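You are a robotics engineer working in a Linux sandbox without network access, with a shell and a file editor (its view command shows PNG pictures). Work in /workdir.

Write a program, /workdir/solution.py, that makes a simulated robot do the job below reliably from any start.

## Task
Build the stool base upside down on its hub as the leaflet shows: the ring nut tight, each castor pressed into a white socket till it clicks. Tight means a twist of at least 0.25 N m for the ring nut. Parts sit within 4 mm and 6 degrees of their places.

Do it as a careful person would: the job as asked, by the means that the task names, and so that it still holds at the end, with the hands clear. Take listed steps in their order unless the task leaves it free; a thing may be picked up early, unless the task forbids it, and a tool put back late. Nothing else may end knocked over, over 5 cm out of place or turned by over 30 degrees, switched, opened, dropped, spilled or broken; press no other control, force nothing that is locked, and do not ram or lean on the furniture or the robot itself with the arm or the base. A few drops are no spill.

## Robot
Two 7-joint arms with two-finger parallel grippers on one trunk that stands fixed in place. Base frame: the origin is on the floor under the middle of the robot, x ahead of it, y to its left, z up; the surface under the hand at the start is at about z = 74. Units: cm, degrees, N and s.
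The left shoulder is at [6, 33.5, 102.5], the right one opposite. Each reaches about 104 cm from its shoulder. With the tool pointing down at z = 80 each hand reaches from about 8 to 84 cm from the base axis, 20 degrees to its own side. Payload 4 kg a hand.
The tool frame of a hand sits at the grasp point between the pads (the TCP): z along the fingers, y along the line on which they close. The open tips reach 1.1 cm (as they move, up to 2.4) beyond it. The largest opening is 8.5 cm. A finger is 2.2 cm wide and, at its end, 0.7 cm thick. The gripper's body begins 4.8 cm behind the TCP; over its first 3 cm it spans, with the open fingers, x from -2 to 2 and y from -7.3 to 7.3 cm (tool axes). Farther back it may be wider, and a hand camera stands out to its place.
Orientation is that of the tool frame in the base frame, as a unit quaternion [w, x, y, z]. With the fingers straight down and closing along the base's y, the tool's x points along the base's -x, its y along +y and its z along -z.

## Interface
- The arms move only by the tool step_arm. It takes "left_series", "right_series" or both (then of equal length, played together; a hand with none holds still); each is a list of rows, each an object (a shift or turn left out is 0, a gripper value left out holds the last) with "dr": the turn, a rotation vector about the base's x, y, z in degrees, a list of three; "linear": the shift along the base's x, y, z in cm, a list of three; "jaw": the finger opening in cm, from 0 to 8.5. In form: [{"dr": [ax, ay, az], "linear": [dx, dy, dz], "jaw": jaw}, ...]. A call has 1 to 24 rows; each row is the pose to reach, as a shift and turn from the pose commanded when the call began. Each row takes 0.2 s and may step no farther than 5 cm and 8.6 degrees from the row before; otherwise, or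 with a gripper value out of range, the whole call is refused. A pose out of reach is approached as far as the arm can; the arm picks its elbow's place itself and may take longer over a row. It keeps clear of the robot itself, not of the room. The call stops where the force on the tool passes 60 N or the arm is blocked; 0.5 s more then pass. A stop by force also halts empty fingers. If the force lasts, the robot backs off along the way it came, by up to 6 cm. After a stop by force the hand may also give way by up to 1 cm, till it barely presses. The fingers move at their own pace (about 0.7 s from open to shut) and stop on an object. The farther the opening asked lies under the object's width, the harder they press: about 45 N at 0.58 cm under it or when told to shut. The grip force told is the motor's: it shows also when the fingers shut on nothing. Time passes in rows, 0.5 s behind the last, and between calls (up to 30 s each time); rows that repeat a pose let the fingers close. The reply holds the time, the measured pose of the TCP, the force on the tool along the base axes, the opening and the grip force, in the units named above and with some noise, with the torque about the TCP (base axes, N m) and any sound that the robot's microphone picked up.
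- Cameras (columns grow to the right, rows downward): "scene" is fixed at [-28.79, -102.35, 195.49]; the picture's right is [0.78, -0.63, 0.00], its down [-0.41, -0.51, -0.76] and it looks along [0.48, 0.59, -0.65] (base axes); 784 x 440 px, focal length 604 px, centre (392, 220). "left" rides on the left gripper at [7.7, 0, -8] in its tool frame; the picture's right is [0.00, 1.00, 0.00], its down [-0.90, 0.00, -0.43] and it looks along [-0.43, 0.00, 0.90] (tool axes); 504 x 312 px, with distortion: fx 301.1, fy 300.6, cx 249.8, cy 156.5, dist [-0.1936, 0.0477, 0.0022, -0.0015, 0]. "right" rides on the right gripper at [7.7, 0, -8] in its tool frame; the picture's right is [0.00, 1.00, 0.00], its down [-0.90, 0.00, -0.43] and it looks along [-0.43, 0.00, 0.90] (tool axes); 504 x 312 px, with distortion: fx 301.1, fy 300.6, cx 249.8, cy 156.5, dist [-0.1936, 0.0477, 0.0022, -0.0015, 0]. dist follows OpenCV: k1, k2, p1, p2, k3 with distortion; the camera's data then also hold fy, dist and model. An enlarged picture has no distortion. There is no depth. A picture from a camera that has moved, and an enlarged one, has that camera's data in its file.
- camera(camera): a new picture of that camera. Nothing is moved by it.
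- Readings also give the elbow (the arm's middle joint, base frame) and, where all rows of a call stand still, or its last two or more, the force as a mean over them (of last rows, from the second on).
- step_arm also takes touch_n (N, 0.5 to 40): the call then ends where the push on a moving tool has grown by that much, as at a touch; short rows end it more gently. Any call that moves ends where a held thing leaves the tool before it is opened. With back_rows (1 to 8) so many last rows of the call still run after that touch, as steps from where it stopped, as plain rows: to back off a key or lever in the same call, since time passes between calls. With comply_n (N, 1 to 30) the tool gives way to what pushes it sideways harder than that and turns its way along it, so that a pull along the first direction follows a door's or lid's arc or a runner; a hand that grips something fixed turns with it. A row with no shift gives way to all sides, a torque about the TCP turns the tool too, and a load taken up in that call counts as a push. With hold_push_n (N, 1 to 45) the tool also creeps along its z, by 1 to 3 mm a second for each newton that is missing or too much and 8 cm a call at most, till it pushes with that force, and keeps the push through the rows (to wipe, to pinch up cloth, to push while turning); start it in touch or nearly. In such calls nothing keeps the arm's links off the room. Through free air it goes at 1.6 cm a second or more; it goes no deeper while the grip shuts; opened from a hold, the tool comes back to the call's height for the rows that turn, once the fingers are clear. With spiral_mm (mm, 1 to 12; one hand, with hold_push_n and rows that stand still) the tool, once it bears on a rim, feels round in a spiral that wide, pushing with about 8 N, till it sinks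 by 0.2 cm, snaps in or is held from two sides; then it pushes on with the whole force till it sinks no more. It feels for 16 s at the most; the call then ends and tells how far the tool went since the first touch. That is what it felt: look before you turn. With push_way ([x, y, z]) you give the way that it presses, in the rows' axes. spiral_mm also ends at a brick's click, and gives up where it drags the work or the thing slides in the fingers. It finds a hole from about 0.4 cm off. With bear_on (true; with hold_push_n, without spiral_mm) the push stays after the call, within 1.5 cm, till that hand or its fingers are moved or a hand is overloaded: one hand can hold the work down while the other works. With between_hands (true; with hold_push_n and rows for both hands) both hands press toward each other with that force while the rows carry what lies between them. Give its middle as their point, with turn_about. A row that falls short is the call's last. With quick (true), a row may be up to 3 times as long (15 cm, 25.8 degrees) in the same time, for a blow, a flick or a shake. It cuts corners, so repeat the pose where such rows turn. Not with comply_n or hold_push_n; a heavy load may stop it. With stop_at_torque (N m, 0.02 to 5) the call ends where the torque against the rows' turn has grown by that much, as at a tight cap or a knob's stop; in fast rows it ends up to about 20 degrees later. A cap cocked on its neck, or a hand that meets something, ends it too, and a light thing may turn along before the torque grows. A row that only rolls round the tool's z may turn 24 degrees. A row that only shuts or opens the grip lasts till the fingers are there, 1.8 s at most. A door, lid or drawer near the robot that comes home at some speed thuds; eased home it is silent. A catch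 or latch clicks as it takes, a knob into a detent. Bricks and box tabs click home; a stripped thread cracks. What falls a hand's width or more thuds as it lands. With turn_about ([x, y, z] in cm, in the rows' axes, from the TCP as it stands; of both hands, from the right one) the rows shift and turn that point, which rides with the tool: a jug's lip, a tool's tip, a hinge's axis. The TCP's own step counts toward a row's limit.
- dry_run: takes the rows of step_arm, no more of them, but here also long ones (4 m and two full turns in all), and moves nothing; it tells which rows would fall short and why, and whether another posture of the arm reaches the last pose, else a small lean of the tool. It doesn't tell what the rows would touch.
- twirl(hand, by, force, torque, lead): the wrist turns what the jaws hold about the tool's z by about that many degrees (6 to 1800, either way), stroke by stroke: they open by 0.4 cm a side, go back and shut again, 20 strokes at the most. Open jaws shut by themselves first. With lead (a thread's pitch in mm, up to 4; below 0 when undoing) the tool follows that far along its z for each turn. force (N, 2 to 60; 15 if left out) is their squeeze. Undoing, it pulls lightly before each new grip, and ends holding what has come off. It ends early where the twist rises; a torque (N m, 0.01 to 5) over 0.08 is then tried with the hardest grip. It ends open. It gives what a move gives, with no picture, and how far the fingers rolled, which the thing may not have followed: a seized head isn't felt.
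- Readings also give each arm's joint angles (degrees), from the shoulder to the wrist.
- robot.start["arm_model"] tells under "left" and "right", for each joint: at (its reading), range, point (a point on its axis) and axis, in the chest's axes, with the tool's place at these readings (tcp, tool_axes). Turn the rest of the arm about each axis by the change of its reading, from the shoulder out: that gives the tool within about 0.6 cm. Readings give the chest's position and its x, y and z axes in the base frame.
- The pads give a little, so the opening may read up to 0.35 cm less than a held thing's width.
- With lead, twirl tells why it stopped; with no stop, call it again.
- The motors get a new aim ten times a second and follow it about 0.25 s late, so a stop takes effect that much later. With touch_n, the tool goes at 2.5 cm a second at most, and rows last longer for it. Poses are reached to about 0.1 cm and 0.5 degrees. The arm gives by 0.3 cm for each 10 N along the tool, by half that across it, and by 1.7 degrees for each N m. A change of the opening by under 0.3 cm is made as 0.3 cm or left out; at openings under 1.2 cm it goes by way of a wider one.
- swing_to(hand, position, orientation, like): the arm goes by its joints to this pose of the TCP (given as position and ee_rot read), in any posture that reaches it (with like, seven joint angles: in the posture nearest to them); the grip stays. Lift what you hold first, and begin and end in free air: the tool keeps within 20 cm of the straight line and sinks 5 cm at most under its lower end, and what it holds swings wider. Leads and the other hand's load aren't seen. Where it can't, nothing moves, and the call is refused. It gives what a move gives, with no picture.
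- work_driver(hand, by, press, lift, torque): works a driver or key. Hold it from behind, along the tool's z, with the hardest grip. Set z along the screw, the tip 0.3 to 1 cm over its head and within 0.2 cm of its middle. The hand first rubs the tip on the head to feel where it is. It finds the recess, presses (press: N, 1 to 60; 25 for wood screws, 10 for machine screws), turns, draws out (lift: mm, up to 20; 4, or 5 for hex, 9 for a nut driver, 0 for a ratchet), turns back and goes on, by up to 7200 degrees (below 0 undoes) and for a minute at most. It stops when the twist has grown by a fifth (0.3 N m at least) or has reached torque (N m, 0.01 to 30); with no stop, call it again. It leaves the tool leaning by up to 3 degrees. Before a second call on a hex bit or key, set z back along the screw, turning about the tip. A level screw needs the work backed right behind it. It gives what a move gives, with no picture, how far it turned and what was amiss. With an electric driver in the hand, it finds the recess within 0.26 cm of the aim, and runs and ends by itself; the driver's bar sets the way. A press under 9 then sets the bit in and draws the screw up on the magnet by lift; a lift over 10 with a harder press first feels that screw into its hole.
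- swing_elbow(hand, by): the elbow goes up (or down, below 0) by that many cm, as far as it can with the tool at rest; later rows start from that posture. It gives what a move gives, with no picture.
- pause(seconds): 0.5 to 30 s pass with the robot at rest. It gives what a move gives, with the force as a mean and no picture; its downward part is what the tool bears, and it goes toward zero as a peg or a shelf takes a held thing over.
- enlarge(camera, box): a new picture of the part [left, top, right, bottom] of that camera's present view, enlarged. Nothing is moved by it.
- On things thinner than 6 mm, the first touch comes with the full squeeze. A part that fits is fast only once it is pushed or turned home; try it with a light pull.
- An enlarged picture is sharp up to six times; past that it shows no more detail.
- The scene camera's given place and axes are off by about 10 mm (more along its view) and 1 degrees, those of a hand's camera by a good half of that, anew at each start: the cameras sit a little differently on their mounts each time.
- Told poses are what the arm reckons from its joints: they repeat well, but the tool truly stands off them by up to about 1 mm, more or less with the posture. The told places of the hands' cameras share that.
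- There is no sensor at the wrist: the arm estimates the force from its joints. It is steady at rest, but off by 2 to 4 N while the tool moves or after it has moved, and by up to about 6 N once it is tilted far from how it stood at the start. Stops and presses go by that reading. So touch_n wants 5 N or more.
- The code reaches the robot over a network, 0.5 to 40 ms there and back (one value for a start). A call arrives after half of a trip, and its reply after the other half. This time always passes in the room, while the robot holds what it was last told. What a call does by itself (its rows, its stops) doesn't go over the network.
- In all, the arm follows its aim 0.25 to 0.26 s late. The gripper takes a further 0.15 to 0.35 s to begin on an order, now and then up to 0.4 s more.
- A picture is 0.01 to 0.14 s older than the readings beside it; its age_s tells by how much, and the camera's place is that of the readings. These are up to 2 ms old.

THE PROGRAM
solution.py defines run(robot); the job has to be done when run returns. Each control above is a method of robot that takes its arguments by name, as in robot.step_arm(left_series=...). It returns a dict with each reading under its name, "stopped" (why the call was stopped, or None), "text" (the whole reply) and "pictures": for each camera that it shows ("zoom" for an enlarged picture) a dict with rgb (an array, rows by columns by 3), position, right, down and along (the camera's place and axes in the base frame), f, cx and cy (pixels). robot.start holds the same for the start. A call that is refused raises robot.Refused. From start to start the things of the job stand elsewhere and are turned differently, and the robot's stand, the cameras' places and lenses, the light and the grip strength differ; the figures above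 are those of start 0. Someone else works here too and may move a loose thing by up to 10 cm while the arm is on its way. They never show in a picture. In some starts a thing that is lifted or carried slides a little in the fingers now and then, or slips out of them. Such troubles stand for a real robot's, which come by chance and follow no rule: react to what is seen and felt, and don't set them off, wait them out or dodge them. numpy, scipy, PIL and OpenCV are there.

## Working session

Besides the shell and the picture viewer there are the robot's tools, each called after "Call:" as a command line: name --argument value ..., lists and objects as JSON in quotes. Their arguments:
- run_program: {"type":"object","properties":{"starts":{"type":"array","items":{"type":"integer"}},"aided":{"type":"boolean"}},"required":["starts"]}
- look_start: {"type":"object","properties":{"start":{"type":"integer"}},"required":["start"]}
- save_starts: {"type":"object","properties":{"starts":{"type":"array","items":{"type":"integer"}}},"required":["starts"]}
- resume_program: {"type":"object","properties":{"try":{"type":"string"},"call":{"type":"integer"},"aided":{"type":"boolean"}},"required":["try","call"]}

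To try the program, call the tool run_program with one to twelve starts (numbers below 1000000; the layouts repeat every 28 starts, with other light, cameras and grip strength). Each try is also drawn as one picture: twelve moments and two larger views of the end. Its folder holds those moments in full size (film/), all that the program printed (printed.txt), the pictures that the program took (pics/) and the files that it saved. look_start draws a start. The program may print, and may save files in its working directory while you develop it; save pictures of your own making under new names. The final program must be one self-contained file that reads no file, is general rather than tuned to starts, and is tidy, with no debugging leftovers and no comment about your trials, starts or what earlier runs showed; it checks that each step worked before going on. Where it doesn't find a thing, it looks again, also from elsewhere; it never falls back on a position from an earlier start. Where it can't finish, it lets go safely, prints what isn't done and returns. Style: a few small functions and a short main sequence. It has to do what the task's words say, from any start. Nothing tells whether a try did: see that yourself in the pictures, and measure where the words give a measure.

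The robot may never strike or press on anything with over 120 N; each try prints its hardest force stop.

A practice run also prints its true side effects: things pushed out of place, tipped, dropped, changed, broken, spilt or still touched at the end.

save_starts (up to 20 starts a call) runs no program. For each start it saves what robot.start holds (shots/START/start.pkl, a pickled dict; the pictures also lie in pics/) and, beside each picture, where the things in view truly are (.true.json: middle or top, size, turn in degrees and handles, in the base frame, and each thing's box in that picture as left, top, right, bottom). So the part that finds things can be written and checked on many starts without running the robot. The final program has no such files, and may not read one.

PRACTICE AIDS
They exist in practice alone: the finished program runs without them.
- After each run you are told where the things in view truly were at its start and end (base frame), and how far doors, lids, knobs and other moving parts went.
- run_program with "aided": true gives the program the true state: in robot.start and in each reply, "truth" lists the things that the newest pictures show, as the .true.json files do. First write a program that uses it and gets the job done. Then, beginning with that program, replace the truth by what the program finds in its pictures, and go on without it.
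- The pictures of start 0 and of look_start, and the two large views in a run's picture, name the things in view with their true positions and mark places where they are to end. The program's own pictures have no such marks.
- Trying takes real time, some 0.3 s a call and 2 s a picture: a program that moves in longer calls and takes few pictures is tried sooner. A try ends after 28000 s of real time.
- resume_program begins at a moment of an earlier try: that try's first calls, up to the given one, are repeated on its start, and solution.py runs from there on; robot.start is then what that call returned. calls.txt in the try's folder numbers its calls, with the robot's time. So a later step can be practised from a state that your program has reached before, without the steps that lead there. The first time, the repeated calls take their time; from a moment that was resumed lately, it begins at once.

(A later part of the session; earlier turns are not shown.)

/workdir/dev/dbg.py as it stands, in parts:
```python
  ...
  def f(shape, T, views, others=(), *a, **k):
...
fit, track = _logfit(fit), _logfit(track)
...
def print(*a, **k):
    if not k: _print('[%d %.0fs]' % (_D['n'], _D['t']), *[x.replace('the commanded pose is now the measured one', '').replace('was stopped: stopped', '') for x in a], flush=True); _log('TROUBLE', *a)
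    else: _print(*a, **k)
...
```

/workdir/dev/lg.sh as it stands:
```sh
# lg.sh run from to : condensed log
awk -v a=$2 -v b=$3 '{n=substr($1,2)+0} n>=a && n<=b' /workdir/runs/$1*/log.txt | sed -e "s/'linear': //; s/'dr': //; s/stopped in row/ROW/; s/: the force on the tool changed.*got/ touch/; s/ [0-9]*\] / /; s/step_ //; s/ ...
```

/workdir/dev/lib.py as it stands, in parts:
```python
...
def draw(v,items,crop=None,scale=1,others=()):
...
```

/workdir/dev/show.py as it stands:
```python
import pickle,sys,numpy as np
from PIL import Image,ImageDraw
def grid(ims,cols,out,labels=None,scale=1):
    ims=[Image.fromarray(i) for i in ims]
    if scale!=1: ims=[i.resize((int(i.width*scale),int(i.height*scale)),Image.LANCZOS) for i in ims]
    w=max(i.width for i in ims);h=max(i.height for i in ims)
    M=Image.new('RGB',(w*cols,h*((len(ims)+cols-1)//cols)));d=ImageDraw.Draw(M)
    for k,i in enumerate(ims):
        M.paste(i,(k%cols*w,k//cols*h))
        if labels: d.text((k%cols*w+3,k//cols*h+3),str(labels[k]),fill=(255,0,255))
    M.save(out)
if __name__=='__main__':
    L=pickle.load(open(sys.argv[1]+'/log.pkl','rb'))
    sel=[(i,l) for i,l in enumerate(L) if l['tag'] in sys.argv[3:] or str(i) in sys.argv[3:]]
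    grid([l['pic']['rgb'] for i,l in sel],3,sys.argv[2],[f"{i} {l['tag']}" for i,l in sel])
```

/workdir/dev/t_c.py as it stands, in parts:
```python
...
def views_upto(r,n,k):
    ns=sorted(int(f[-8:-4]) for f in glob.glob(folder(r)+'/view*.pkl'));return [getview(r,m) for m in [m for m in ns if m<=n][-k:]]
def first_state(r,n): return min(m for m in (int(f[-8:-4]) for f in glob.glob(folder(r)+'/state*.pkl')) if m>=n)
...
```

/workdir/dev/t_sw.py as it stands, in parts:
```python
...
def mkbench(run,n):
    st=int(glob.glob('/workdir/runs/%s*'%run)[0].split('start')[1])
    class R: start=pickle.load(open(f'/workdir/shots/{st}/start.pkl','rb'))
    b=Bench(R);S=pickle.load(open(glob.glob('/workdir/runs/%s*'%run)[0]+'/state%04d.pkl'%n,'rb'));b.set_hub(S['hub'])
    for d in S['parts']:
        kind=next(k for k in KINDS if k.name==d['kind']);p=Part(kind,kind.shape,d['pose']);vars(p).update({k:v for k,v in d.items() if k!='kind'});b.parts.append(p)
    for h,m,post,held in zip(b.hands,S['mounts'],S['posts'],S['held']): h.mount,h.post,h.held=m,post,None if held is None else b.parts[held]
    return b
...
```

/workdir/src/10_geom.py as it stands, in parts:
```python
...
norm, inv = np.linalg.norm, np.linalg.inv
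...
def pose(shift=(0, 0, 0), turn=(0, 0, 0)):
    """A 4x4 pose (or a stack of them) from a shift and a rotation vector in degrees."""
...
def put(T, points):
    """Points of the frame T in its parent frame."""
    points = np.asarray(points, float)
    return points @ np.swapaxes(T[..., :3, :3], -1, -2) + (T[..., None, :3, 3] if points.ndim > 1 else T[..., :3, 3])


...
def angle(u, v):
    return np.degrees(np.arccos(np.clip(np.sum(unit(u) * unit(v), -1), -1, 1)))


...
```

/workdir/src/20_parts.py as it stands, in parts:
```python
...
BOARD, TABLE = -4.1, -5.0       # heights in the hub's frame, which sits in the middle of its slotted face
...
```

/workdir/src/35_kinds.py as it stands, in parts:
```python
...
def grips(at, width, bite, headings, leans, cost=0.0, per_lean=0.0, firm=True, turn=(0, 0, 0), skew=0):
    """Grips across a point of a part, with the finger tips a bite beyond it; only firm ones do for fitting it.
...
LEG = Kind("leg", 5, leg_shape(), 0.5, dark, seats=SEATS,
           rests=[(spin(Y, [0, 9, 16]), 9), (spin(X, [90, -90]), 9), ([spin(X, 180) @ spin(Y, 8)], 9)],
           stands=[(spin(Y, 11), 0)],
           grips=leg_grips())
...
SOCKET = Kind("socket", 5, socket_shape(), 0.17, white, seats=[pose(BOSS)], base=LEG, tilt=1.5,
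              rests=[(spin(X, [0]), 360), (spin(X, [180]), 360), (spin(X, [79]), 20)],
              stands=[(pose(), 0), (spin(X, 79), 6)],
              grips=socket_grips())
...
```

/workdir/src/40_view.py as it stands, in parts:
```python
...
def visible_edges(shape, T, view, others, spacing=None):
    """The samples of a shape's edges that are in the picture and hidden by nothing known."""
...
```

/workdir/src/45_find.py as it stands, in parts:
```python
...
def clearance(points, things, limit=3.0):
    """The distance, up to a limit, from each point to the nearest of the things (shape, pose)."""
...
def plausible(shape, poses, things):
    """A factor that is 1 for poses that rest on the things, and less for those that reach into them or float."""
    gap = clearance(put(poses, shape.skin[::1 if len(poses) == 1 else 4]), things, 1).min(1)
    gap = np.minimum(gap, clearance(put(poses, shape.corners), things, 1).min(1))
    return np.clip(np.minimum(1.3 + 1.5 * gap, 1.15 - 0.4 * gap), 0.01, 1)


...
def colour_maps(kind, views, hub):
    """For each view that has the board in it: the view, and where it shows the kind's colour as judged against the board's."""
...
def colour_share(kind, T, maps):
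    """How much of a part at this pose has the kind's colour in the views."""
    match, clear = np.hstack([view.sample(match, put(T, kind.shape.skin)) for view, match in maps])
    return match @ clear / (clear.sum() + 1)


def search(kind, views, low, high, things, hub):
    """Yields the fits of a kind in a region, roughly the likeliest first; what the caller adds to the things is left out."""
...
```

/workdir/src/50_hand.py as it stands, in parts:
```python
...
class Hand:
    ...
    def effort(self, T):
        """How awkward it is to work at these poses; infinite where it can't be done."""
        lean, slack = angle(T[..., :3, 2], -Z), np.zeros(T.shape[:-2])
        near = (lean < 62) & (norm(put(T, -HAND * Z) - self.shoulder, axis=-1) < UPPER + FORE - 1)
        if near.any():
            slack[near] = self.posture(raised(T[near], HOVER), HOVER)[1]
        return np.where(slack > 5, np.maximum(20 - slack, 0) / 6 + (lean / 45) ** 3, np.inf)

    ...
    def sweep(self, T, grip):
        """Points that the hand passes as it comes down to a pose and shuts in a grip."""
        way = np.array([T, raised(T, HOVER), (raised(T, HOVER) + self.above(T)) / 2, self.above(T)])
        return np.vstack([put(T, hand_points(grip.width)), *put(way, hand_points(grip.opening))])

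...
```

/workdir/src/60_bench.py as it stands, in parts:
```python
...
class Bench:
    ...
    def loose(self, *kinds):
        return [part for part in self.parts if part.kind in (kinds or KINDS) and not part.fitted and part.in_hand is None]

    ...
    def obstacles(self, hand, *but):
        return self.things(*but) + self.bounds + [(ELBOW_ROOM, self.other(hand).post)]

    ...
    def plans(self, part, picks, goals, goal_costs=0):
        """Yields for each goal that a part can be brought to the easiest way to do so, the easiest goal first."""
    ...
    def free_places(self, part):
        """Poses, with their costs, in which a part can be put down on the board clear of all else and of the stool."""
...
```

```bash
cd /workdir/dev && cat t_sw.py | head -40; cat lib.py | head -60; cat vw.py; ls ../runs/025_start13/*.pkl | grep state | tail -30 | xargs -n1 basename | tr '\n' ' '
```

```text
from lib import *
def mkbench(run,n):
    st=int(glob.glob('/workdir/runs/%s*'%run)[0].split('start')[1])
    class R: start=pickle.load(open(f'/workdir/shots/{st}/start.pkl','rb'))
    b=Bench(R);S=pickle.load(open(glob.glob('/workdir/runs/%s*'%run)[0]+'/state%04d.pkl'%n,'rb'));b.set_hub(S['hub'])
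    for d in S['parts']:
        kind=next(k for k in KINDS if k.name==d['kind']);p=Part(kind,kind.shape,d['pose']);vars(p).update({k:v for k,v in d.items() if k!='kind'});b.parts.append(p)
    for h,m,post,held in zip(b.hands,S['mounts'],S['posts'],S['held']): h.mount,h.post,h.held=m,post,None if held is None else b.parts[held]
    return b
if __name__=='__main__':
    b=mkbench('016',441)
    s=b.loose(SOCKET)[0];print(s.middle)
    leg=min([l for l in b.fitted(LEG) if l.middle[1]<-5],key=lambda l:-l.middle[0])
    p=b.plan(s,s.pose,leg.pose@pose(BOSS+1.2*Z)@YAWS);h=p.hand
    A=raised(s.pose@p.grip.pose,HOVER);B=raised(p.goal@p.grip.pose,1.7)
    qa,qb=h.posture(A[None],HOVER)[0][0],h.posture(B[None],2.9)[0][0];print(qa,qb)
    st=h.robot.start;path=frame(st["chest position"],st["chest axes"])@forward(st['arm_model'][h.name],np.linspace(qa,qb,12));print(path[:,:3,3])
import sys,pickle,time,glob,os
os.environ['OMP_NUM_THREADS']=os.environ['OPENBLAS_NUM_THREADS']='1'
for f in sorted(glob.glob('/workdir/src/*.py')): exec(compile(open(f).read(),f,'exec'))
from show import grid
cv2.setNumThreads(1)
np.set_printoptions(precision=2,suppress=True,linewidth=170)
class FH:
    def __init__(s,n): s.name=n;s.mount=np.eye(4);s.white=np.ones(3,np.float32)*255*200;s.gap=8.5
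def mkview(l,hands):
    h=hands[l['hand']];p=l['pics'][0];C=pose(p['position'],Rotation.from_matrix(np.transpose([p[k] for k in('right','down','along')])).as_rotvec(degrees=True));h.pose=l['T'] if 'exact' in l else C@inv(LENS);h.gap=l['gap']
    v=View(h,[{**p,'rgb':cv2.imdecode(p['rgb'],1)} for p in l['pics']]);v.tag=l['tag'];return v
def load(st):
    L,tr=pickle.load(open(glob.glob(f'/workdir/runs/0[01][09]_start{st}/log.pkl')[0],'rb'));hands={n:FH(n) for n in('left','right')}
    return L,tr,hands
def draw(v,items,crop=None,scale=1,others=()):
    im=np.clip(v.image**2/255,0,255).astype(np.uint8)
    if scale!=1: im=cv2.resize(im,None,fx=scale,fy=scale,interpolation=cv2.INTER_CUBIC)
    for sh,T,*c in items:
        e=visible_edges(sh,T,v,others)
        for q in v.pixels(put(inv(v.camera)@T,e[:,:3])): cv2.circle(im,tuple(np.round(((q+.5)*scale-.5)*16).astype(int)),11,c[0] if c else (0,255,0),-1,cv2.LINE_AA,4)
    if crop is not None:
        p,r=crop;c=put(inv(v.camera),p);q=(v.pixels(c)+.5)*scale;R=int(r*v.f/c[2]*scale);im=cv2.getRectSubPix(im,(2*R,2*R),tuple(map(float,q)))
    return im
def box_places(lo,hi,step): return np.stack(np.meshgrid(*[np.arange(a,b+1e-6,step) for a,b in zip(lo,hi)]),-1).reshape(-1,3)
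NAMES={'stool leg':'leg','white socket':'socket','clamp plate':'plate','stool castor':'castor'}
def world(st):
    cal=pickle.load(open('/workdir/dev/cal.pkl','rb'));L,tr,hands=load(st)
    for n in hands: hands[n].mount=cal[st][1][n]
    return cal[st][0],[mkview(l,hands) for l in L if l['tag']=='survey'],tr,hands,L
"""usage: vw.py run out n1 n2 ... : draws views with the fits made in them"""
from lib import *
SH={k.name:k.shape for k in KINDS};SH['hub']=HUB;SH['wheels']=WHEELS
def folder(r): return glob.glob('/workdir/runs/%s*'%r)[0] if not os.path.isdir(r) else r
def getview(r,n):
    d=pickle.load(open(folder(r)+'/view%04d.pkl'%n,'rb'));h=FH(d['hand']);h.pose,h.gap,h.mount=d['pose'],d['gap'],d['mount']
    v=View(h,[{**t,'rgb':cv2.imdecode(t['rgb'],1)} for t in d['tiles']]);v.n=n;return v
def getfits(r):
    f=open(folder(r)+'/fits.pkl','rb');out=[]
    while True:
        try: out.append(pickle.load(f))
        except Exception: return out
if __name__=='__main__':
    r=sys.argv[1];F=getfits(r);ims=[];labs=[]
    for a in sys.argv[3:]:
        n=int(a.rstrip('r'));v=getview(r,n);items=[]
        if not a.endswith('r'):
            last={}
            for f in F:
                for m,cam in f['views']:
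                    if m==n and f['name'] in SH and (f['name'] not in last or f['who']!='inspect' or f['sup']>last[f['name']][0]['sup']): last[f['name']]=(f,cam)
            for f,cam in last.values(): items.append((SH[f['name']],v.camera@inv(cam)@f['T'],(0,255,0) if f['name']!='hub' else (0,128,255)))
        im=draw(v,items);s=640/im.shape[1];ims.append(cv2.resize(im,None,fx=s,fy=s,interpolation=cv2.INTER_AREA));labs.append(a)
    grid(ims,2 if len(ims)<5 else 3,sys.argv[2],labs,1 if len(ims)<5 else .8)
state0424.pkl state0426.pkl state0438.pkl state0471.pkl state0473.pkl state0499.pkl state0533.pkl state0535.pkl state0544.pkl state0579.pkl state0581.pkl state0590.pkl state0622.pkl state0624.pkl state0633.pkl state0672.pkl state0693.pkl state0727.pkl state0729.pkl state0738.pkl state0760.pkl state0873.pkl state0959.pkl state1156.pkl state1270.pkl state1384.pkl state1498.pkl state1710.pkl state1882.pkl state2063.pkl 
```

```bash
cd /workdir/dev && cat > t_p.py <<'EOF'
from t_sw import *
b=mkbench('025_start13',738)
s=b.loose(SOCKET)[0];print(s.pose, s.middle)
print(len(SOCKET.grips),[ (g.width,g.firm) for g in SOCKET.grips].count((1.6,False)))
picks=b.picks(s,s.pose,False);print(len(picks))
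for h in b.hands:
    poses=s.pose@np.array([g.pose for g in SOCKET.grips]);e=h.effort(poses);print(h.name,np.isfinite(e).sum())
    for i in np.flatnonzero(np.isfinite(e))[:60:4]:
        g=SOCKET.grips[i];pts=h.sweep(poses[i],g);print(g.width,round(angle(poses[i][:3,2],-Z)),'%.2f'%clearance(pts,b.obstacles(h,s),1.5).min(), '%.2f'%(pts[:,2].min()-b.hub[2,3]-BOARD))
P,c=b.free_places(s);print(len(P))
print(next(b.plans(s,picks,P,c),None))
EOF
python3 t_p.py; python3 vw.py 025_start13 ../v/a.png 656r 668r 687 693
```

```text
[[  0.99  -0.14  -0.    54.4 ]
 [ -0.14  -0.99  -0.   -19.18]
 [ -0.     0.    -1.    75.38]
 [  0.     0.     0.     1.  ]] [ 54.4  -19.18  76.17]
450 72
28
left 32
2.3 55 -0.66 -0.66
2.3 55 -0.92 -0.66
2.3 55 -0.70 -0.97
2.3 55 -1.05 -0.97
1.6 45 0.29 0.98
1.6 45 0.58 0.98
1.6 45 0.46 0.95
1.6 45 -0.95 0.95
right 44
2.3 55 -0.66 -0.66
2.3 55 -0.97 -0.97
2.3 55 -0.97 -0.97
2.3 55 -0.70 -0.97
2.3 55 -0.97 -0.97
1.6 45 0.98 0.98
1.6 45 -0.78 0.95
1.6 45 0.93 0.95
1.6 45 0.95 0.95
1.6 45 0.76 0.95
1.6 45 -0.95 0.95
120
None
```

View /workdir/v/a.png

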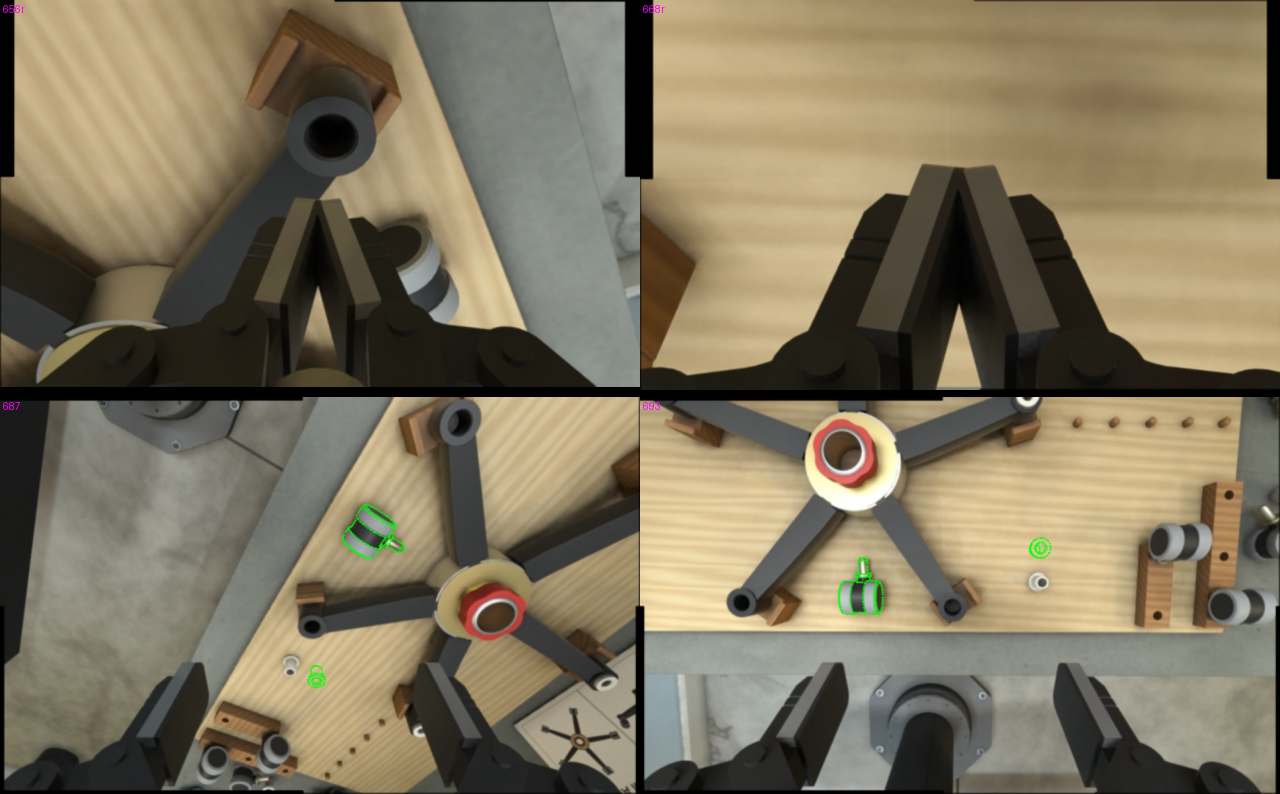

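```bash
cd /workdir/dev && bash lg.sh 025_start6 255 480 200 | grep -v "aligned\|register\|spot plate\|spot ring\|spot castor\|spot socket\|swing" | head -90
```

```text
[255 345s l 3 {[2.5, 0.11, -8.01], [0.22, 0.19, -0.17]} -> [80.34 26.71 85.05] g 8.51 F [-1.7 0.7 0.7] q 
[265 348s track inspect leg [260] sup 0.95 moved [-0.03 -0.03 -0.12] [-1.1 0.4 0.2]
[266 350s l 1 {'jaw': 4.2} -> [80.38 26.62 85. ] g 4.19 F [-2.4 1.8 -0.8] q 
[267 351s l 1 {[-0.04, 0.02, -3.21], [-1.37, 0.44, 0.39]} -> [80.39 26.65 82.09] g 4.19 F [-0.9 2. 0.4] q 
[268 352s l 1 {[-0.05, -0.01, -0.3], [-0.08, 0.14, 0.09]} -> [80.32 26.67 81.51] g 4.19 F [-1.7 0.7 1.4] q 
[269 352s l 1 {[0.02, -0.03, 0.28], [-0.21, -0.07, -0.06]} -> [80.3 26.67 81.7 ] g 4.19 F [-0.8 0.6 -0.6] q 
[270 354s l 7 {[0.04, -0.03, -3.41], [0.37, -0.06, 0.05]} {'touch_n': 12} -> [80.32 26.59 78.3 ] g 4.19 F [-1.6 2.1 1.9] q 
[271 356s l 1 {'jaw': 0.0} -> [80.33 26.6 78.38] g 2.87 F [-0.8 0.9 2.2] q 
[272 358s l 7 {[0.01, 0.04, 6.41], [-0.21, -0.22, 0.06]} -> [80.31 26.68 84.78] g 2.87 F [-0.7 1.7 -3.7] q 
[273 359s l 3 {[-2.73, -0.12, 8.22], [0.0, 0.0, 0.0]} -> [77.62 26.55 93.01] g 2.87 F [-1.8 0.7 -0.5] q 
[275 366s l 2 {[-0.03, 0.03, -6.68], [-0.02, 0.02, -0.08]} -> [76.37 11.98 86.37] g 2.87 F [-2.3 1.4 0.8] q 
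[285 368s track in_fingers leg [280, 285] sup 0.80 moved [0.07 0.01 0.05] [ 0.1 -0.3 -0.1]
[286 371s l 1 {[-0.06, -0.02, -2.6], [-0.01, 0.3, 0.01]} -> [76.25 12.05 83.64] g 2.87 F [-0.7 1.6 -2.3] q 
[293 373s track in_fingers leg [291, 293] sup 0.87 moved [ 0.02 0.01 -0.01] [-0. -0. -0.1]
[293 373s lined up leg [3.04 0. 0. ] r[0. 0. 0.]
[294 379s l 18 {[0.01, -0.06, -4.48], [-0.01, 0.32, 0.16]} {'touch_n': 10} -> [76.34 11.99 79.4 ] g 2.87 F [-1.8 0. 2.8] q 
[294 379s lower leg l -0.03 [-1.8 0. 2.8]
[295 380s l 1 {'jaw': 4.17} -> [76.28 12.01 79.26] g 4.16 F [-2. 2. -0.3] q 
[296 381s l 4 {[0.0, 0.0, 6.5], [0.0, 0.0, 0.0]} -> [76.25 12.02 85.75] g 4.16 F [-3.2 1.3 -0.5] q 
[297 383s l 1 {'jaw': 8.5} -> [76.26 12.03 85.73] g 8.51 F [-3.5 1.2 -0.5] q 
[307 385s track inspect leg [302, 307] sup 0.82 moved [-0.08 -0.04 -0.03] [-0.2 -0.2 -0.2]
[307 385s FETCH leg
[307 385s aside leg False [91.56 25.89 76.4 ]
[307 385s TROUBLE fit_leg: no leg could be picked up
[309 392s l 14 {[0.0, 0.0, 6.5], [0.0, 0.0, 0.0]} {'touch_n': 20} -> [76.28 11.96 92.25] g 8.51 F [-2.3 1.4 -1.3] q 
[317 415s l 1 {[0.54, -0.31, -0.03], [0.36, 0.11, -0.25]} -> [ 66.86 6.64 100.46] g 8.51 F [-1.3 3.1 0.2] q 
[328 426s spot leg 8s []
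[329 435s FETCH leg
[347 465s spot leg 7s [(array([82.68, 31.25, 81.11]), 91)]
[347 465s aside leg False [82.68 31.25 81.11]
[347 465s TROUBLE fit_leg: no leg could be picked up
[349 476s FETCH leg
[367 506s spot leg 11s []
[375 539s l 1 {[1.79, -0.77, 0.02], [-0.05, 0.15, 0.06]} -> [ 69.53 8.37 100.48] g 8.51 F [-1.8 1.5 -1.3] q 
[381 541s l 1 {[-1.89, 0.79, 0.0], [0.0, 0.0, 0.0]} -> [ 67.65 9.14 100.52] g 8.51 F [0.1 1.3 0.9] q 
[383 550s l 1 {[0.79, -0.27, 0.03], [0.09, -0.22, 0.13]} -> [ 78.39 12.03 102.67] g 8.51 F [-2. 3.3 1. ] q 
[388 551s spot leg 9s []
[407 591s spot leg 13s []
[422 636s r 1 {[0.93, 0.34, 0.01], [0.04, -0.11, -0.23]} -> [ 78.54 -11.89 102.65] g 8.51 F [-1. 0.2 -1.5] q 
[427 637s track inspect ring nut [414, 420, 427] sup 0.96 moved [ 0.04 -0.05 -0.07] [-0.4 0.3 -0.1]
[427 637s track inspect ring nut [414, 420, 427] sup 0.96 moved [ 0.04 -0.05 -0.07] [-0.5 0.3 13.6]
[427 637s track inspect ring nut [414, 420, 427] sup 0.96 moved [ 0.04 -0.05 -0.07] [ -0.3 0.3 -14.2]
[427 637s track inspect ring nut [414, 420, 427] sup 0.67 moved [ 0.04 -0.05 -0.07] [-0.3 0.1 6.9]
[427 637s track inspect socket [414, 420, 427] sup 0.67 moved [ 0.07 -0.04 -0.08] [0.5 0.2 0.1]
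[427 637s track inspect socket [414, 420, 427] sup 0.65 moved [ 0.04 -0.23 -0.06] [ 0.3 -1.1 0.9]
[427 637s spot leg 7s []
[445 676s track inspect plate [433, 439, 445] sup 0.85 moved [-0.03 0.09 0.17] [0.8 2.8 0.1]
[445 676s track inspect castor [433, 439, 445] sup 0.74 moved [-0.03 0.06 0.02] [-1.1 0.6 -0.5]
[445 676s track inspect castor [433, 439, 445] sup 0.73 moved [ 0.02 0.08 -0.02] [-1.5 -1.8 -0.8]
[445 676s track inspect socket [433, 439, 445] sup 0.67 moved [-0.07 0.13 0.07] [-0.3 0.6 -0.4]
[445 676s spot leg 10s []
[464 717s spot leg 3s [(array([56.27, 44.84, 77.97]), 0)]
[466 726s l 3 {[-0.02, 0.04, -7.9], [-0.15, 0.22, -0.03]} -> [56.32 39.87 85.1 ] g 8.51 F [-2.2 1.3 0.8] q 
[473 729s track inspect leg [471] sup 0.96 moved [ 0.01 -0.11 -0.1 ] [ 0.7 -0.4 -0. ]
[474 731s l 1 {'jaw': 4.3} -> [56.31 39.87 85.12] g 4.36 F [-1.8 1.6 0.4] q 
[475 732s l 1 {[-0.0, -0.12, -3.17], [0.59, -0.44, -0.07]} -> [56.26 39.8 81.89] g 4.36 F [-1.3 2.1 0.3] q 
[476 734s l 7 {[0.05, -0.05, -3.44], [0.1, -0.28, -0.07]} {'touch_n': 12} -> [56.32 39.78 78.49] g 4.36 F [-0.7 2.7 -0.1] q 
[477 735s l 1 {'jaw': 0.0} -> [56.31 39.78 78.49] g 3.0 F [-0.4 2.9 -0.4] q 
[478 737s l 7 {[-0.0, -0.03, 6.46], [0.1, 0.04, -0.07]} -> [56.33 39.7 85. ] g 3.0 F [-1.5 2.2 -2.6] q 
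[479 738s l 3 {[0.0, 0.0, 8.0], [0.0, 0.0, 0.0]} -> [56.3 39.7 92.95] g 3.0 F [-2.3 1.2 -2.2] q 
```

```bash
cd /workdir/dev && bash lg.sh 025_start7 325 365 200 | grep -v "aligned\|register"; echo; bash lg.sh 025_start7 915 975 220 | grep -v "aligned\|register"
```

```text
[330 437s track in_fingers leg [325, 330] sup 0.57 moved [ 0.09 0.2 -0.37] [-0.3 -0.6 0.4]
[330 437s track in_fingers leg [325, 330] sup 0.23 moved [-0.34 -0.1 -0.19] [-1.9 -1.1 -2.4]
[330 437s track in_fingers leg [325, 330] sup 0.27 moved [0.09 0.14 0.23] [-1.4 -1.5 -2.1]
[330 437s track in_fingers leg [325, 330] sup 0.62 moved [0.06 0.18 0.14] [ -1. -12.2 0.6]
[330 437s track in_fingers leg [325, 330] sup 0.65 moved [ 0.08 0.14 -0.31] [-2.4 -0.4 0. ]
[330 437s track in_fingers leg [325, 330] sup 0.63 moved [ 0.19 0.16 -0.8 ] [-1.9 11.6 -0.2]
[330 437s track in_fingers leg [325, 330] sup 0.29 moved [-0.29 -0.02 0.35] [ 0.8 7.4 -1. ]
[330 437s track in_fingers leg [325, 330] sup 0.14 moved [ 0.02 0.04 -0.04] [ 0.1 -0.1 -0.1]
[331 440s l 1 {[-0.1, -0.25, -2.23], [2.7, 0.35, 0.06]} -> [76.38 11.88 84.55] g 3.12 F [ 1.5 -0.6 -1.8] q 
[338 442s track in_fingers leg [336, 338] sup 0.78 moved [-0.01 -0.04 -0.03] [-2.3 0.2 -0.5]
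[339 444s l 1 {[0.0, -0.07, -0.01], [2.27, -0.22, 0.43]} -> [76.39 11.88 84.52] g 3.12 F [ 1.3 -0.8 -3. ] q 
[339 444s lined up leg [3.04 0. 0. ] r[0. 0. 0.]
[340 447s l 19 {[0.0, -0.08, -4.5], [-0.21, 0.27, -0.11]} {'touch_n': 10} -> [76.42 11.75 82.82] g 2.88 F [2.1 0. 0.5] q ROW 12 (left hand): the force on the tool changed by as much as was asked; the 
[341 449s l 9 {[0.0, 0.0, 4.3], [0.0, 0.0, 0.0]} {'touch_n': 20} -> [76.43 11.77 87.17] g 2.88 F [ 2.4 0. -2.6] q 
[342 450s l 2 {[0.0, 0.0, 5.83], [0.0, 0.0, 0.0]} -> [76.38 11.75 93.03] g 2.88 F [ 2.5 -2.1 -1.8] q 
[343 451s l swing 0 -> [76.38 11.83 92.97] g 2.88 F [ 2.4 0.2 -1.3] q [ 21 58 1 37 9 74 -22] 
[344 452s l 2 {[0.01, -0.03, -5.9], [0.01, 0.02, 0.03]} -> [76.39 11.77 87.11] g 2.88 F [ 3.5 -1.4 -1.4] q 
[354 454s track in_fingers leg [349, 354] sup 0.86 moved [-0.08 0.04 -0.48] [ 4.1 11. 1.6]
[355 457s l 2 {[-0.3, 0.22, -2.59], [-4.04, -11.01, -1.56]} -> [76.07 11.95 84.55] g 2.88 F [ 3.1 -1.1 -0.3] q 
[362 459s track in_fingers leg [360, 362] sup 0.85 moved [-0.01 -0.04 0.01] [0.2 0.2 0.2]
[362 459s lined up leg [3.04 0. 0. ] r[0. 0. 0.]
[363 465s l 19 {[0.01, 0.05, -4.6], [-0.31, -0.41, -0.33]} {'touch_n': 10} -> [76.12 12.01 80.14] g 2.88 F [ 2. -0.8 2.3] q 
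[363 465s lower leg l -0.02 [ 2. -0.8 2.3]
[364 466s l 1 {'jaw': 4.18} -> [76.07 11.99 79.87] g 4.2 F [ 2.9 -1. -0.8] q 
[365 467s l 4 {[0.0, 0.0, 6.5], [0.0, 0.0, 0.0]} -> [76.07 12.12 86.36] g 4.2 F [ 1.3 -1.5 -1.6] q 

[922 1232s track in_fingers castor [917, 922] sup 0.66 moved [ 0.01 -0. -0. ] [-0.1 0.3 0.3]
[922 1232s stem [0. 0. 0.]
[922 1232s lined up castor [0. 0. 0.41] r[ 0. 0. -0.5]
[923 1238s r 12 {[-0.02, -0.05, -2.91], [0.14, -0.17, 0.02]} {'touch_n': 10} -> [49.65 23.65 85.52] g 4.2 F [1.3 0.1 0.3] q ROW 12 (right hand): the force on the tool changed by as much as was asked; the commanded pose n
[923 1238s lower castor r 0.29 [1.3 0.1 0.3]
[924 1240s r 24 {[-0.66, -0.86, -7.2]} {'touch_n': 25} -> [49.58 23.66 85.34] g 4.2 F [-0.1 -1. 2.8] q heard: snap | ROW 9 (right hand): the force on the tool changed by as much as was asked; the commanded pose now lies 
[924 1240s press 5
[925 1242s r 1 {'jaw': 5.5} -> [49.59 23.68 85.33] g 5.48 F [ 1.5 -0.3 0.1] q 
[926 1244s r 4 {[0.0, 0.0, 6.5], [0.0, 0.0, 0.0]} -> [49.62 23.64 91.77] g 5.48 F [ 1.7 -1.4 -2.3] q 
[927 1245s r 1 {'jaw': 8.5} -> [49.63 23.64 91.78] g 8.48 F [ 1.6 -1.2 -2.1] q 
[927 1245s FETCH castor
[928 1261s r swing 0 -> [ 63.46 -36.6 93. ] g 8.48 F [ 0.8 -1.4 -1.1] q [ -3 60 0 33 1 106 -1] 
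[929 1262s r 3 {[3.61, -0.26, -9.69], [0.17, -0.06, 0.09]} -> [ 67.07 -36.9 83.32] g 8.48 F [ 1.4 -0.3 0. ] q 
[936 1264s track inspect castor [934] sup 0.70 moved [0.02 0.03 0.12] [1.9 2.4 0.2]
[936 1264s fit with_stem castor [934, 936] sup 0.80 moved [0. 0. 0.01] [0.2 1.3 0.1]
[936 1264s stem [1. 7. 0.]
[937 1268s r 1 {'jaw': 5.6} -> [ 67.05 -36.9 83.28] g 5.6 F [ 1.3 0.5 -0.7] q 
[938 1269s r 2 {[0.19, 0.04, -2.9], [2.35, 9.96, 0.24]} -> [ 67.15 -36.89 82.32] g 5.6 F [ 0.8 -0.6 -1.3] q right hand out of reach, approached as far as the arm can: row 1 (row 1: joint 4, 6 at its end (1 is at the shou
[939 1270s r 2 {[0.09, 0.03, -1.94], [1.54, 6.84, -0.19]} -> [ 67.15 -36.89 82.31] g 5.6 F [ 0.8 -0.6 -1.3] q right hand out of reach, approached as far as the arm can: row 1 (row 1: the arm is stretched; short by 1.0 cm
[940 1270s r 1 {[0.09, 0.03, -1.93], [1.54, 6.73, -0.19]} -> [ 67.13 -36.86 82.23] g 5.6 F [ 0.4 -1.2 -0.7] q right hand out of reach, approached as far as the arm can: row 1 (row 1: joint 4, 6 at its end (1 is at the sh
[941 1271s r 1 {[0.11, -0.0, -1.85], [1.28, 6.49, -0.24]} -> [ 67.02 -36.82 82.12] g 5.6 F [ 1.2 -1.2 -0.7] q right hand out of reach, approached as far as the arm can: row 1 (row 1: joint 4, 6 at its end (1 is at the sh
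[941 1271s TROUBLE fit_castor: the right hand fell short
[944 1275s r 14 {[0.0, 0.0, 6.5], [0.0, 0.0, 0.0]} {'touch_n': 20} -> [ 67.02 -36.82 82.11] g 5.6 F [ 1.3 -1.3 -0.7] q right hand out of reach, approached as far as the arm can: row 1 (row 1: joint 4, 6 at its end (1 is 
[945 1277s r 4 {[-5.13, 0.3, 10.89], [0.0, 0.0, 0.0]} -> [ 61.77 -36.62 93. ] g 5.6 F [ 0.1 0.2 -0.9] q 
[946 1284s r swing 0 -> [ 57.69 -42.15 100.47] g 5.6 F [ 2. -1.2 -2.7] q [ -11 29 1 76 -4 72 -137] 
[947 1286s r 1 {'jaw': 8.5} -> [ 57.69 -42.15 100.48] g 8.48 F [ 1.9 -1.3 -2.7] q 
[953 1300s r swing 0 -> [ 61.71 -27.55 100.41] g 8.48 F [ 1.7 -2.1 -2.1] q [ 7 35 -1 65 5 78 111] 
[959 1307s r swing 0 -> [ 65.95 -36.76 102.54] g 8.48 F [ 1. -0.3 -0.7] q [-4 27 0 79 -2 54 5] 
[964 1308s track inspect castor [952, 958, 964] sup 0.69 moved [-0.04 0.03 -0.06] [-0. 0.2 0.2]
[964 1308s spot plate 0s []
[964 1308s spot ring nut 0s []
[964 1308s spot leg 0s []
[964 1308s spot castor 0s [(array([ 66.76, -36.8 , 76.03]), 153)]
[964 1308s spot socket 0s []
[964 1308s FETCH castor
[965 1326s r swing 0 -> [ 65.49 -36.71 92.95] g 8.48 F [ 1.7 1.5 -1.7] q [ 41 44 67 123 -125 43 -73] 
[966 1327s r 3 {[0.03, -0.01, -9.41], [0.11, -0.14, 0.01]} -> [ 65.56 -36.82 83.51] g 8.48 F [-2.5 1.2 -0.5] q 
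[973 1329s track inspect castor [971] sup 0.88 moved [-0.09 -0.08 0.04] [-0.4 0.3 -0.4]
[973 1329s stem [0. 0. 0.]
[974 1332s r 1 {'jaw': 5.6} -> [ 65.56 -36.81 83.54] g 5.6 F [-1.7 0.9 -0.4] q 
[975 1333s r 1 {[-0.13, 0.03, -2.95], [-0.65, 0.41, -0.29]} -> [ 65.43 -36.71 80.58] g 5.6 F [-0.3 1.3 0. ] q 
```

```bash
cd /workdir/dev && cat t_c.py | head -30; cat t_k.py; grep -n "spot leg" ../runs/025_start6/log.txt | head -3 | cut -c1-300; ls ../runs/025_start6/view0[0-3]*.pkl | xargs -n1 basename | tr '\n' ' '
```

```text
from t_tr import *
from t_sw import mkbench
def views_upto(r,n,k):
    ns=sorted(int(f[-8:-4]) for f in glob.glob(folder(r)+'/view*.pkl'));return [getview(r,m) for m in [m for m in ns if m<=n][-k:]]
def first_state(r,n): return min(m for m in (int(f[-8:-4]) for f in glob.glob(folder(r)+'/state*.pkl')) if m>=n)
if __name__=='__main__':
  ims=[];labs=[]
  for s,n,k,kind,P in ((3,97,8,LEG,(91.8,-12.43,75.85)),(3,349,3,LEG,(84.23,-12.47,82.19)),(3,442,3,LEG,(52.59,20.5,78.61)),(8,447,3,LEG,(74.2,2.71,82.86)),(8,467,3,LEG,(52.29,30.34,78.31)),(5,883,3,SOCKET,(65.13,-5.94,78.94))):
    r='024_start%d'%s;b=mkbench(r,first_state(r,n if k==8 else n-30));vs=views_upto(r,n,k);P=np.array(P)
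    for v in vs: v.hand.mount=b.hands[v.hand.name=='right'].mount
    b.parts=[p for p in b.parts if p.kind is not kind or norm(p.middle-P)>2 and (p.fitted or k==8)]
    things=b.things()
    for T,sup in islice(search(kind,vs,P-(5,5,0),P+(5,5,0)+(0,0,3 if k==3 else 0),things,b.hub),1):
        E=[len(visible_edges(kind.shape,T,v,things)) for v in vs];F=[len(kind.shape.outline(put(inv(T),v.camera[:3,3]),max(3*norm(put(T,kind.shape.middle)-v.camera[:3,3])/v.f,kind.shape.radius/45))) for v in vs]
        print(s,n,put(T,kind.shape.middle),'%.2f'%sup,E,F)
        for i in np.argsort(E)[::-1][:3]:
            ims.append(cv2.resize(draw(vs[i],[(kind.shape,T)],(P,kind.shape.radius*1.3+1),2,things),(250,250),interpolation=cv2.INTER_AREA));labs.append('%d %d %.2f'%(s,n,sup))
  grid(ims,6,'../v/a.png',labs,1)
from t_c import *
import json,re
def truth(s):
    return [t for t in json.load(open(glob.glob('/workdir/shots/%d/pics/*scene*true.json'%s)[0]))]
out=[]
for r in sys.argv[2:]:
    s=int(r.split('start')[1]);log=open(folder(r)+'/log.txt').read()
    ns=sorted({int(m) for m in re.findall(r'\[(\d+) \S+ \d+\] spot leg',log)})
    for j,n in enumerate(ns[:5]):
        b=mkbench(r,first_state(r,n));vs=views_upto(r,n,3 if j else 8)
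        if not j:
            for v in vs: v.hand.mount=b.hands[v.hand.name=='right'].mount
        known=list(b.parts);at=b.hub[:3,3]
        for k in KINDS:
            b.parts=[p for p in known if p.fitted or KINDS.index(p.kind)<KINDS.index(k) or j and p.kind is not k];things=b.things();maps=list(colour_maps(k,vs,b.hub))
            if j: c=vs[2].camera;spot=c[:3,3]+38*c[:3,2];lo,hi=spot-(19,19,0),spot+(19,19,7.5)
            else: lo,hi=at+(-25,-62,0),at+(24,55,TABLE+k.rise)
            for T,sup in islice(search(k,vs,lo,hi,things,b.hub),k.count+5):
                m=put(T,k.shape.middle);d=min([norm(m-p.middle) for p in known if p.kind is k],default=99)
                if sup>.35: out.append((r,n,j,k.name,m,sup,colour_share(k,T,maps),d,T))
                if sup>.6 or sup>.48 and k is not LEG: things.append((k.shape,T))
pickle.dump(out,open('/tmp/cand%s.pkl'%sys.argv[1],'wb'))
36:[96 160s 240] spot leg 30s [(array([75.7 , 42.74, 77.  ]), 12), (array([62.44, 44.85, 77.96]), 0), (array([50.29, 44.78, 77.93]), 0), (array([81.14, 23.99, 76.97]), 12), (array([91.56, 25.89, 76.4 ]), 165)]
171:[328 426s 696] spot leg 8s []
180:[347 465s 749] spot leg 7s [(array([82.68, 31.25, 81.11]), 91)]
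view0007.pkl view0013.pkl view0019.pkl view0025.pkl view0032.pkl view0039.pkl view0046.pkl view0053.pkl view0059.pkl view0065.pkl view0071.pkl view0078.pkl view0084.pkl view0090.pkl view0096.pkl view0099.pkl view0101.pkl view0108.pkl view0110.pkl view0123.pkl view0128.pkl view0136.pkl view0138.pkl view0147.pkl view0152.pkl view0160.pkl view0162.pkl view0175.pkl view0180.pkl view0186.pkl view0188.pkl view0197.pkl view0202.pkl view0210.pkl view0212.pkl view0225.pkl view0230.pkl view0236.pkl view0238.pkl view0247.pkl view0252.pkl view0260.pkl view0265.pkl view0280.pkl view0285.pkl view0291.pkl view0293.pkl view0302.pkl view0307.pkl view0315.pkl view0322.pkl view0328.pkl view0335.pkl view0341.pkl view0347.pkl view0355.pkl view0361.pkl view0367.pkl view0373.pkl view0380.pkl view0388.pkl view0394.pkl 
```

```bash
cd /workdir/dev && cat > t_q.py <<'EOF'
from t_c import *
ims=[];labs=[]
for r,n,k,kind,P in (('025_start6',96,8,LEG,(91.56,25.89,76.4)),('025_start6',96,8,LEG,(56.3,44.8,77.9)),('025_start6',347,3,LEG,(82.68,31.25,81.11))):
    b=mkbench(r,first_state(r,n if k==8 else n-30));vs=views_upto(r,n,k);P=np.array(P)
    for v in vs: v.hand.mount=b.hands[v.hand.name=='right'].mount
    S=[p.pose for p in b.parts if p.kind is kind and norm(p.middle-P)<2]
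    b.parts=[p for p in b.parts if p.kind is not kind or norm(p.middle-P)>2 and (p.fitted or k==8)]
    things=b.things();maps=list(colour_maps(kind,vs,b.hub))
    found=list(islice(search(kind,vs,P-(5,5,0),P+(5,5,0)+(0,0,3 if k==3 else 0),things,b.hub),1))+[fit(kind.shape,T,vs,things,0.1) for T in S]
    for T,sup in found[-1:]:
        E=[len(visible_edges(kind.shape,T,v,things)) for v in vs]
        print(n,put(T,kind.shape.middle),[round(f[1],2) for f in found],E,'colour %.2f'%colour_share(kind,T,maps),plausible(kind.shape,T[None],things), [round(fit(kind.shape,T,[v],things,0.1,(.01,)*6)[1],2) for v in vs])
        for i in np.argsort(E)[::-1][:3]:
            ims.append(cv2.resize(draw(vs[i],[(kind.shape,T)],(P,kind.shape.radius*1.3+1),2,things),(330,330),interpolation=cv2.INTER_AREA));labs.append('%d %.2f'%(n,sup))
grid(ims,3,'../v/a.png',labs,1)
EOF
python3 t_q.py
```

```text
96 [91.45 25.86 76.51] [np.float64(0.4), 0.42] [47, 0, 0, 71, 167, 172, 118, 140] colour 0.45 [1.] [0.5, 0.0, 0.0, 0.34, 0.44, 0.62, 0.26, 0.29]
96 [56.34 44.79 77.95] [np.float64(0.76)] [0, 0, 0, 17, 320, 283, 250, 226] colour 0.68 [1.] [0.0, 0.0, 0.0, 0.23, 0.87, 0.8, 0.78, 0.55]
347 [83.9  28.33 82.64] [np.float64(0.22)] [179, 169, 366] colour 0.26 [0.75] [0.36, 0.49, 0.17]
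```

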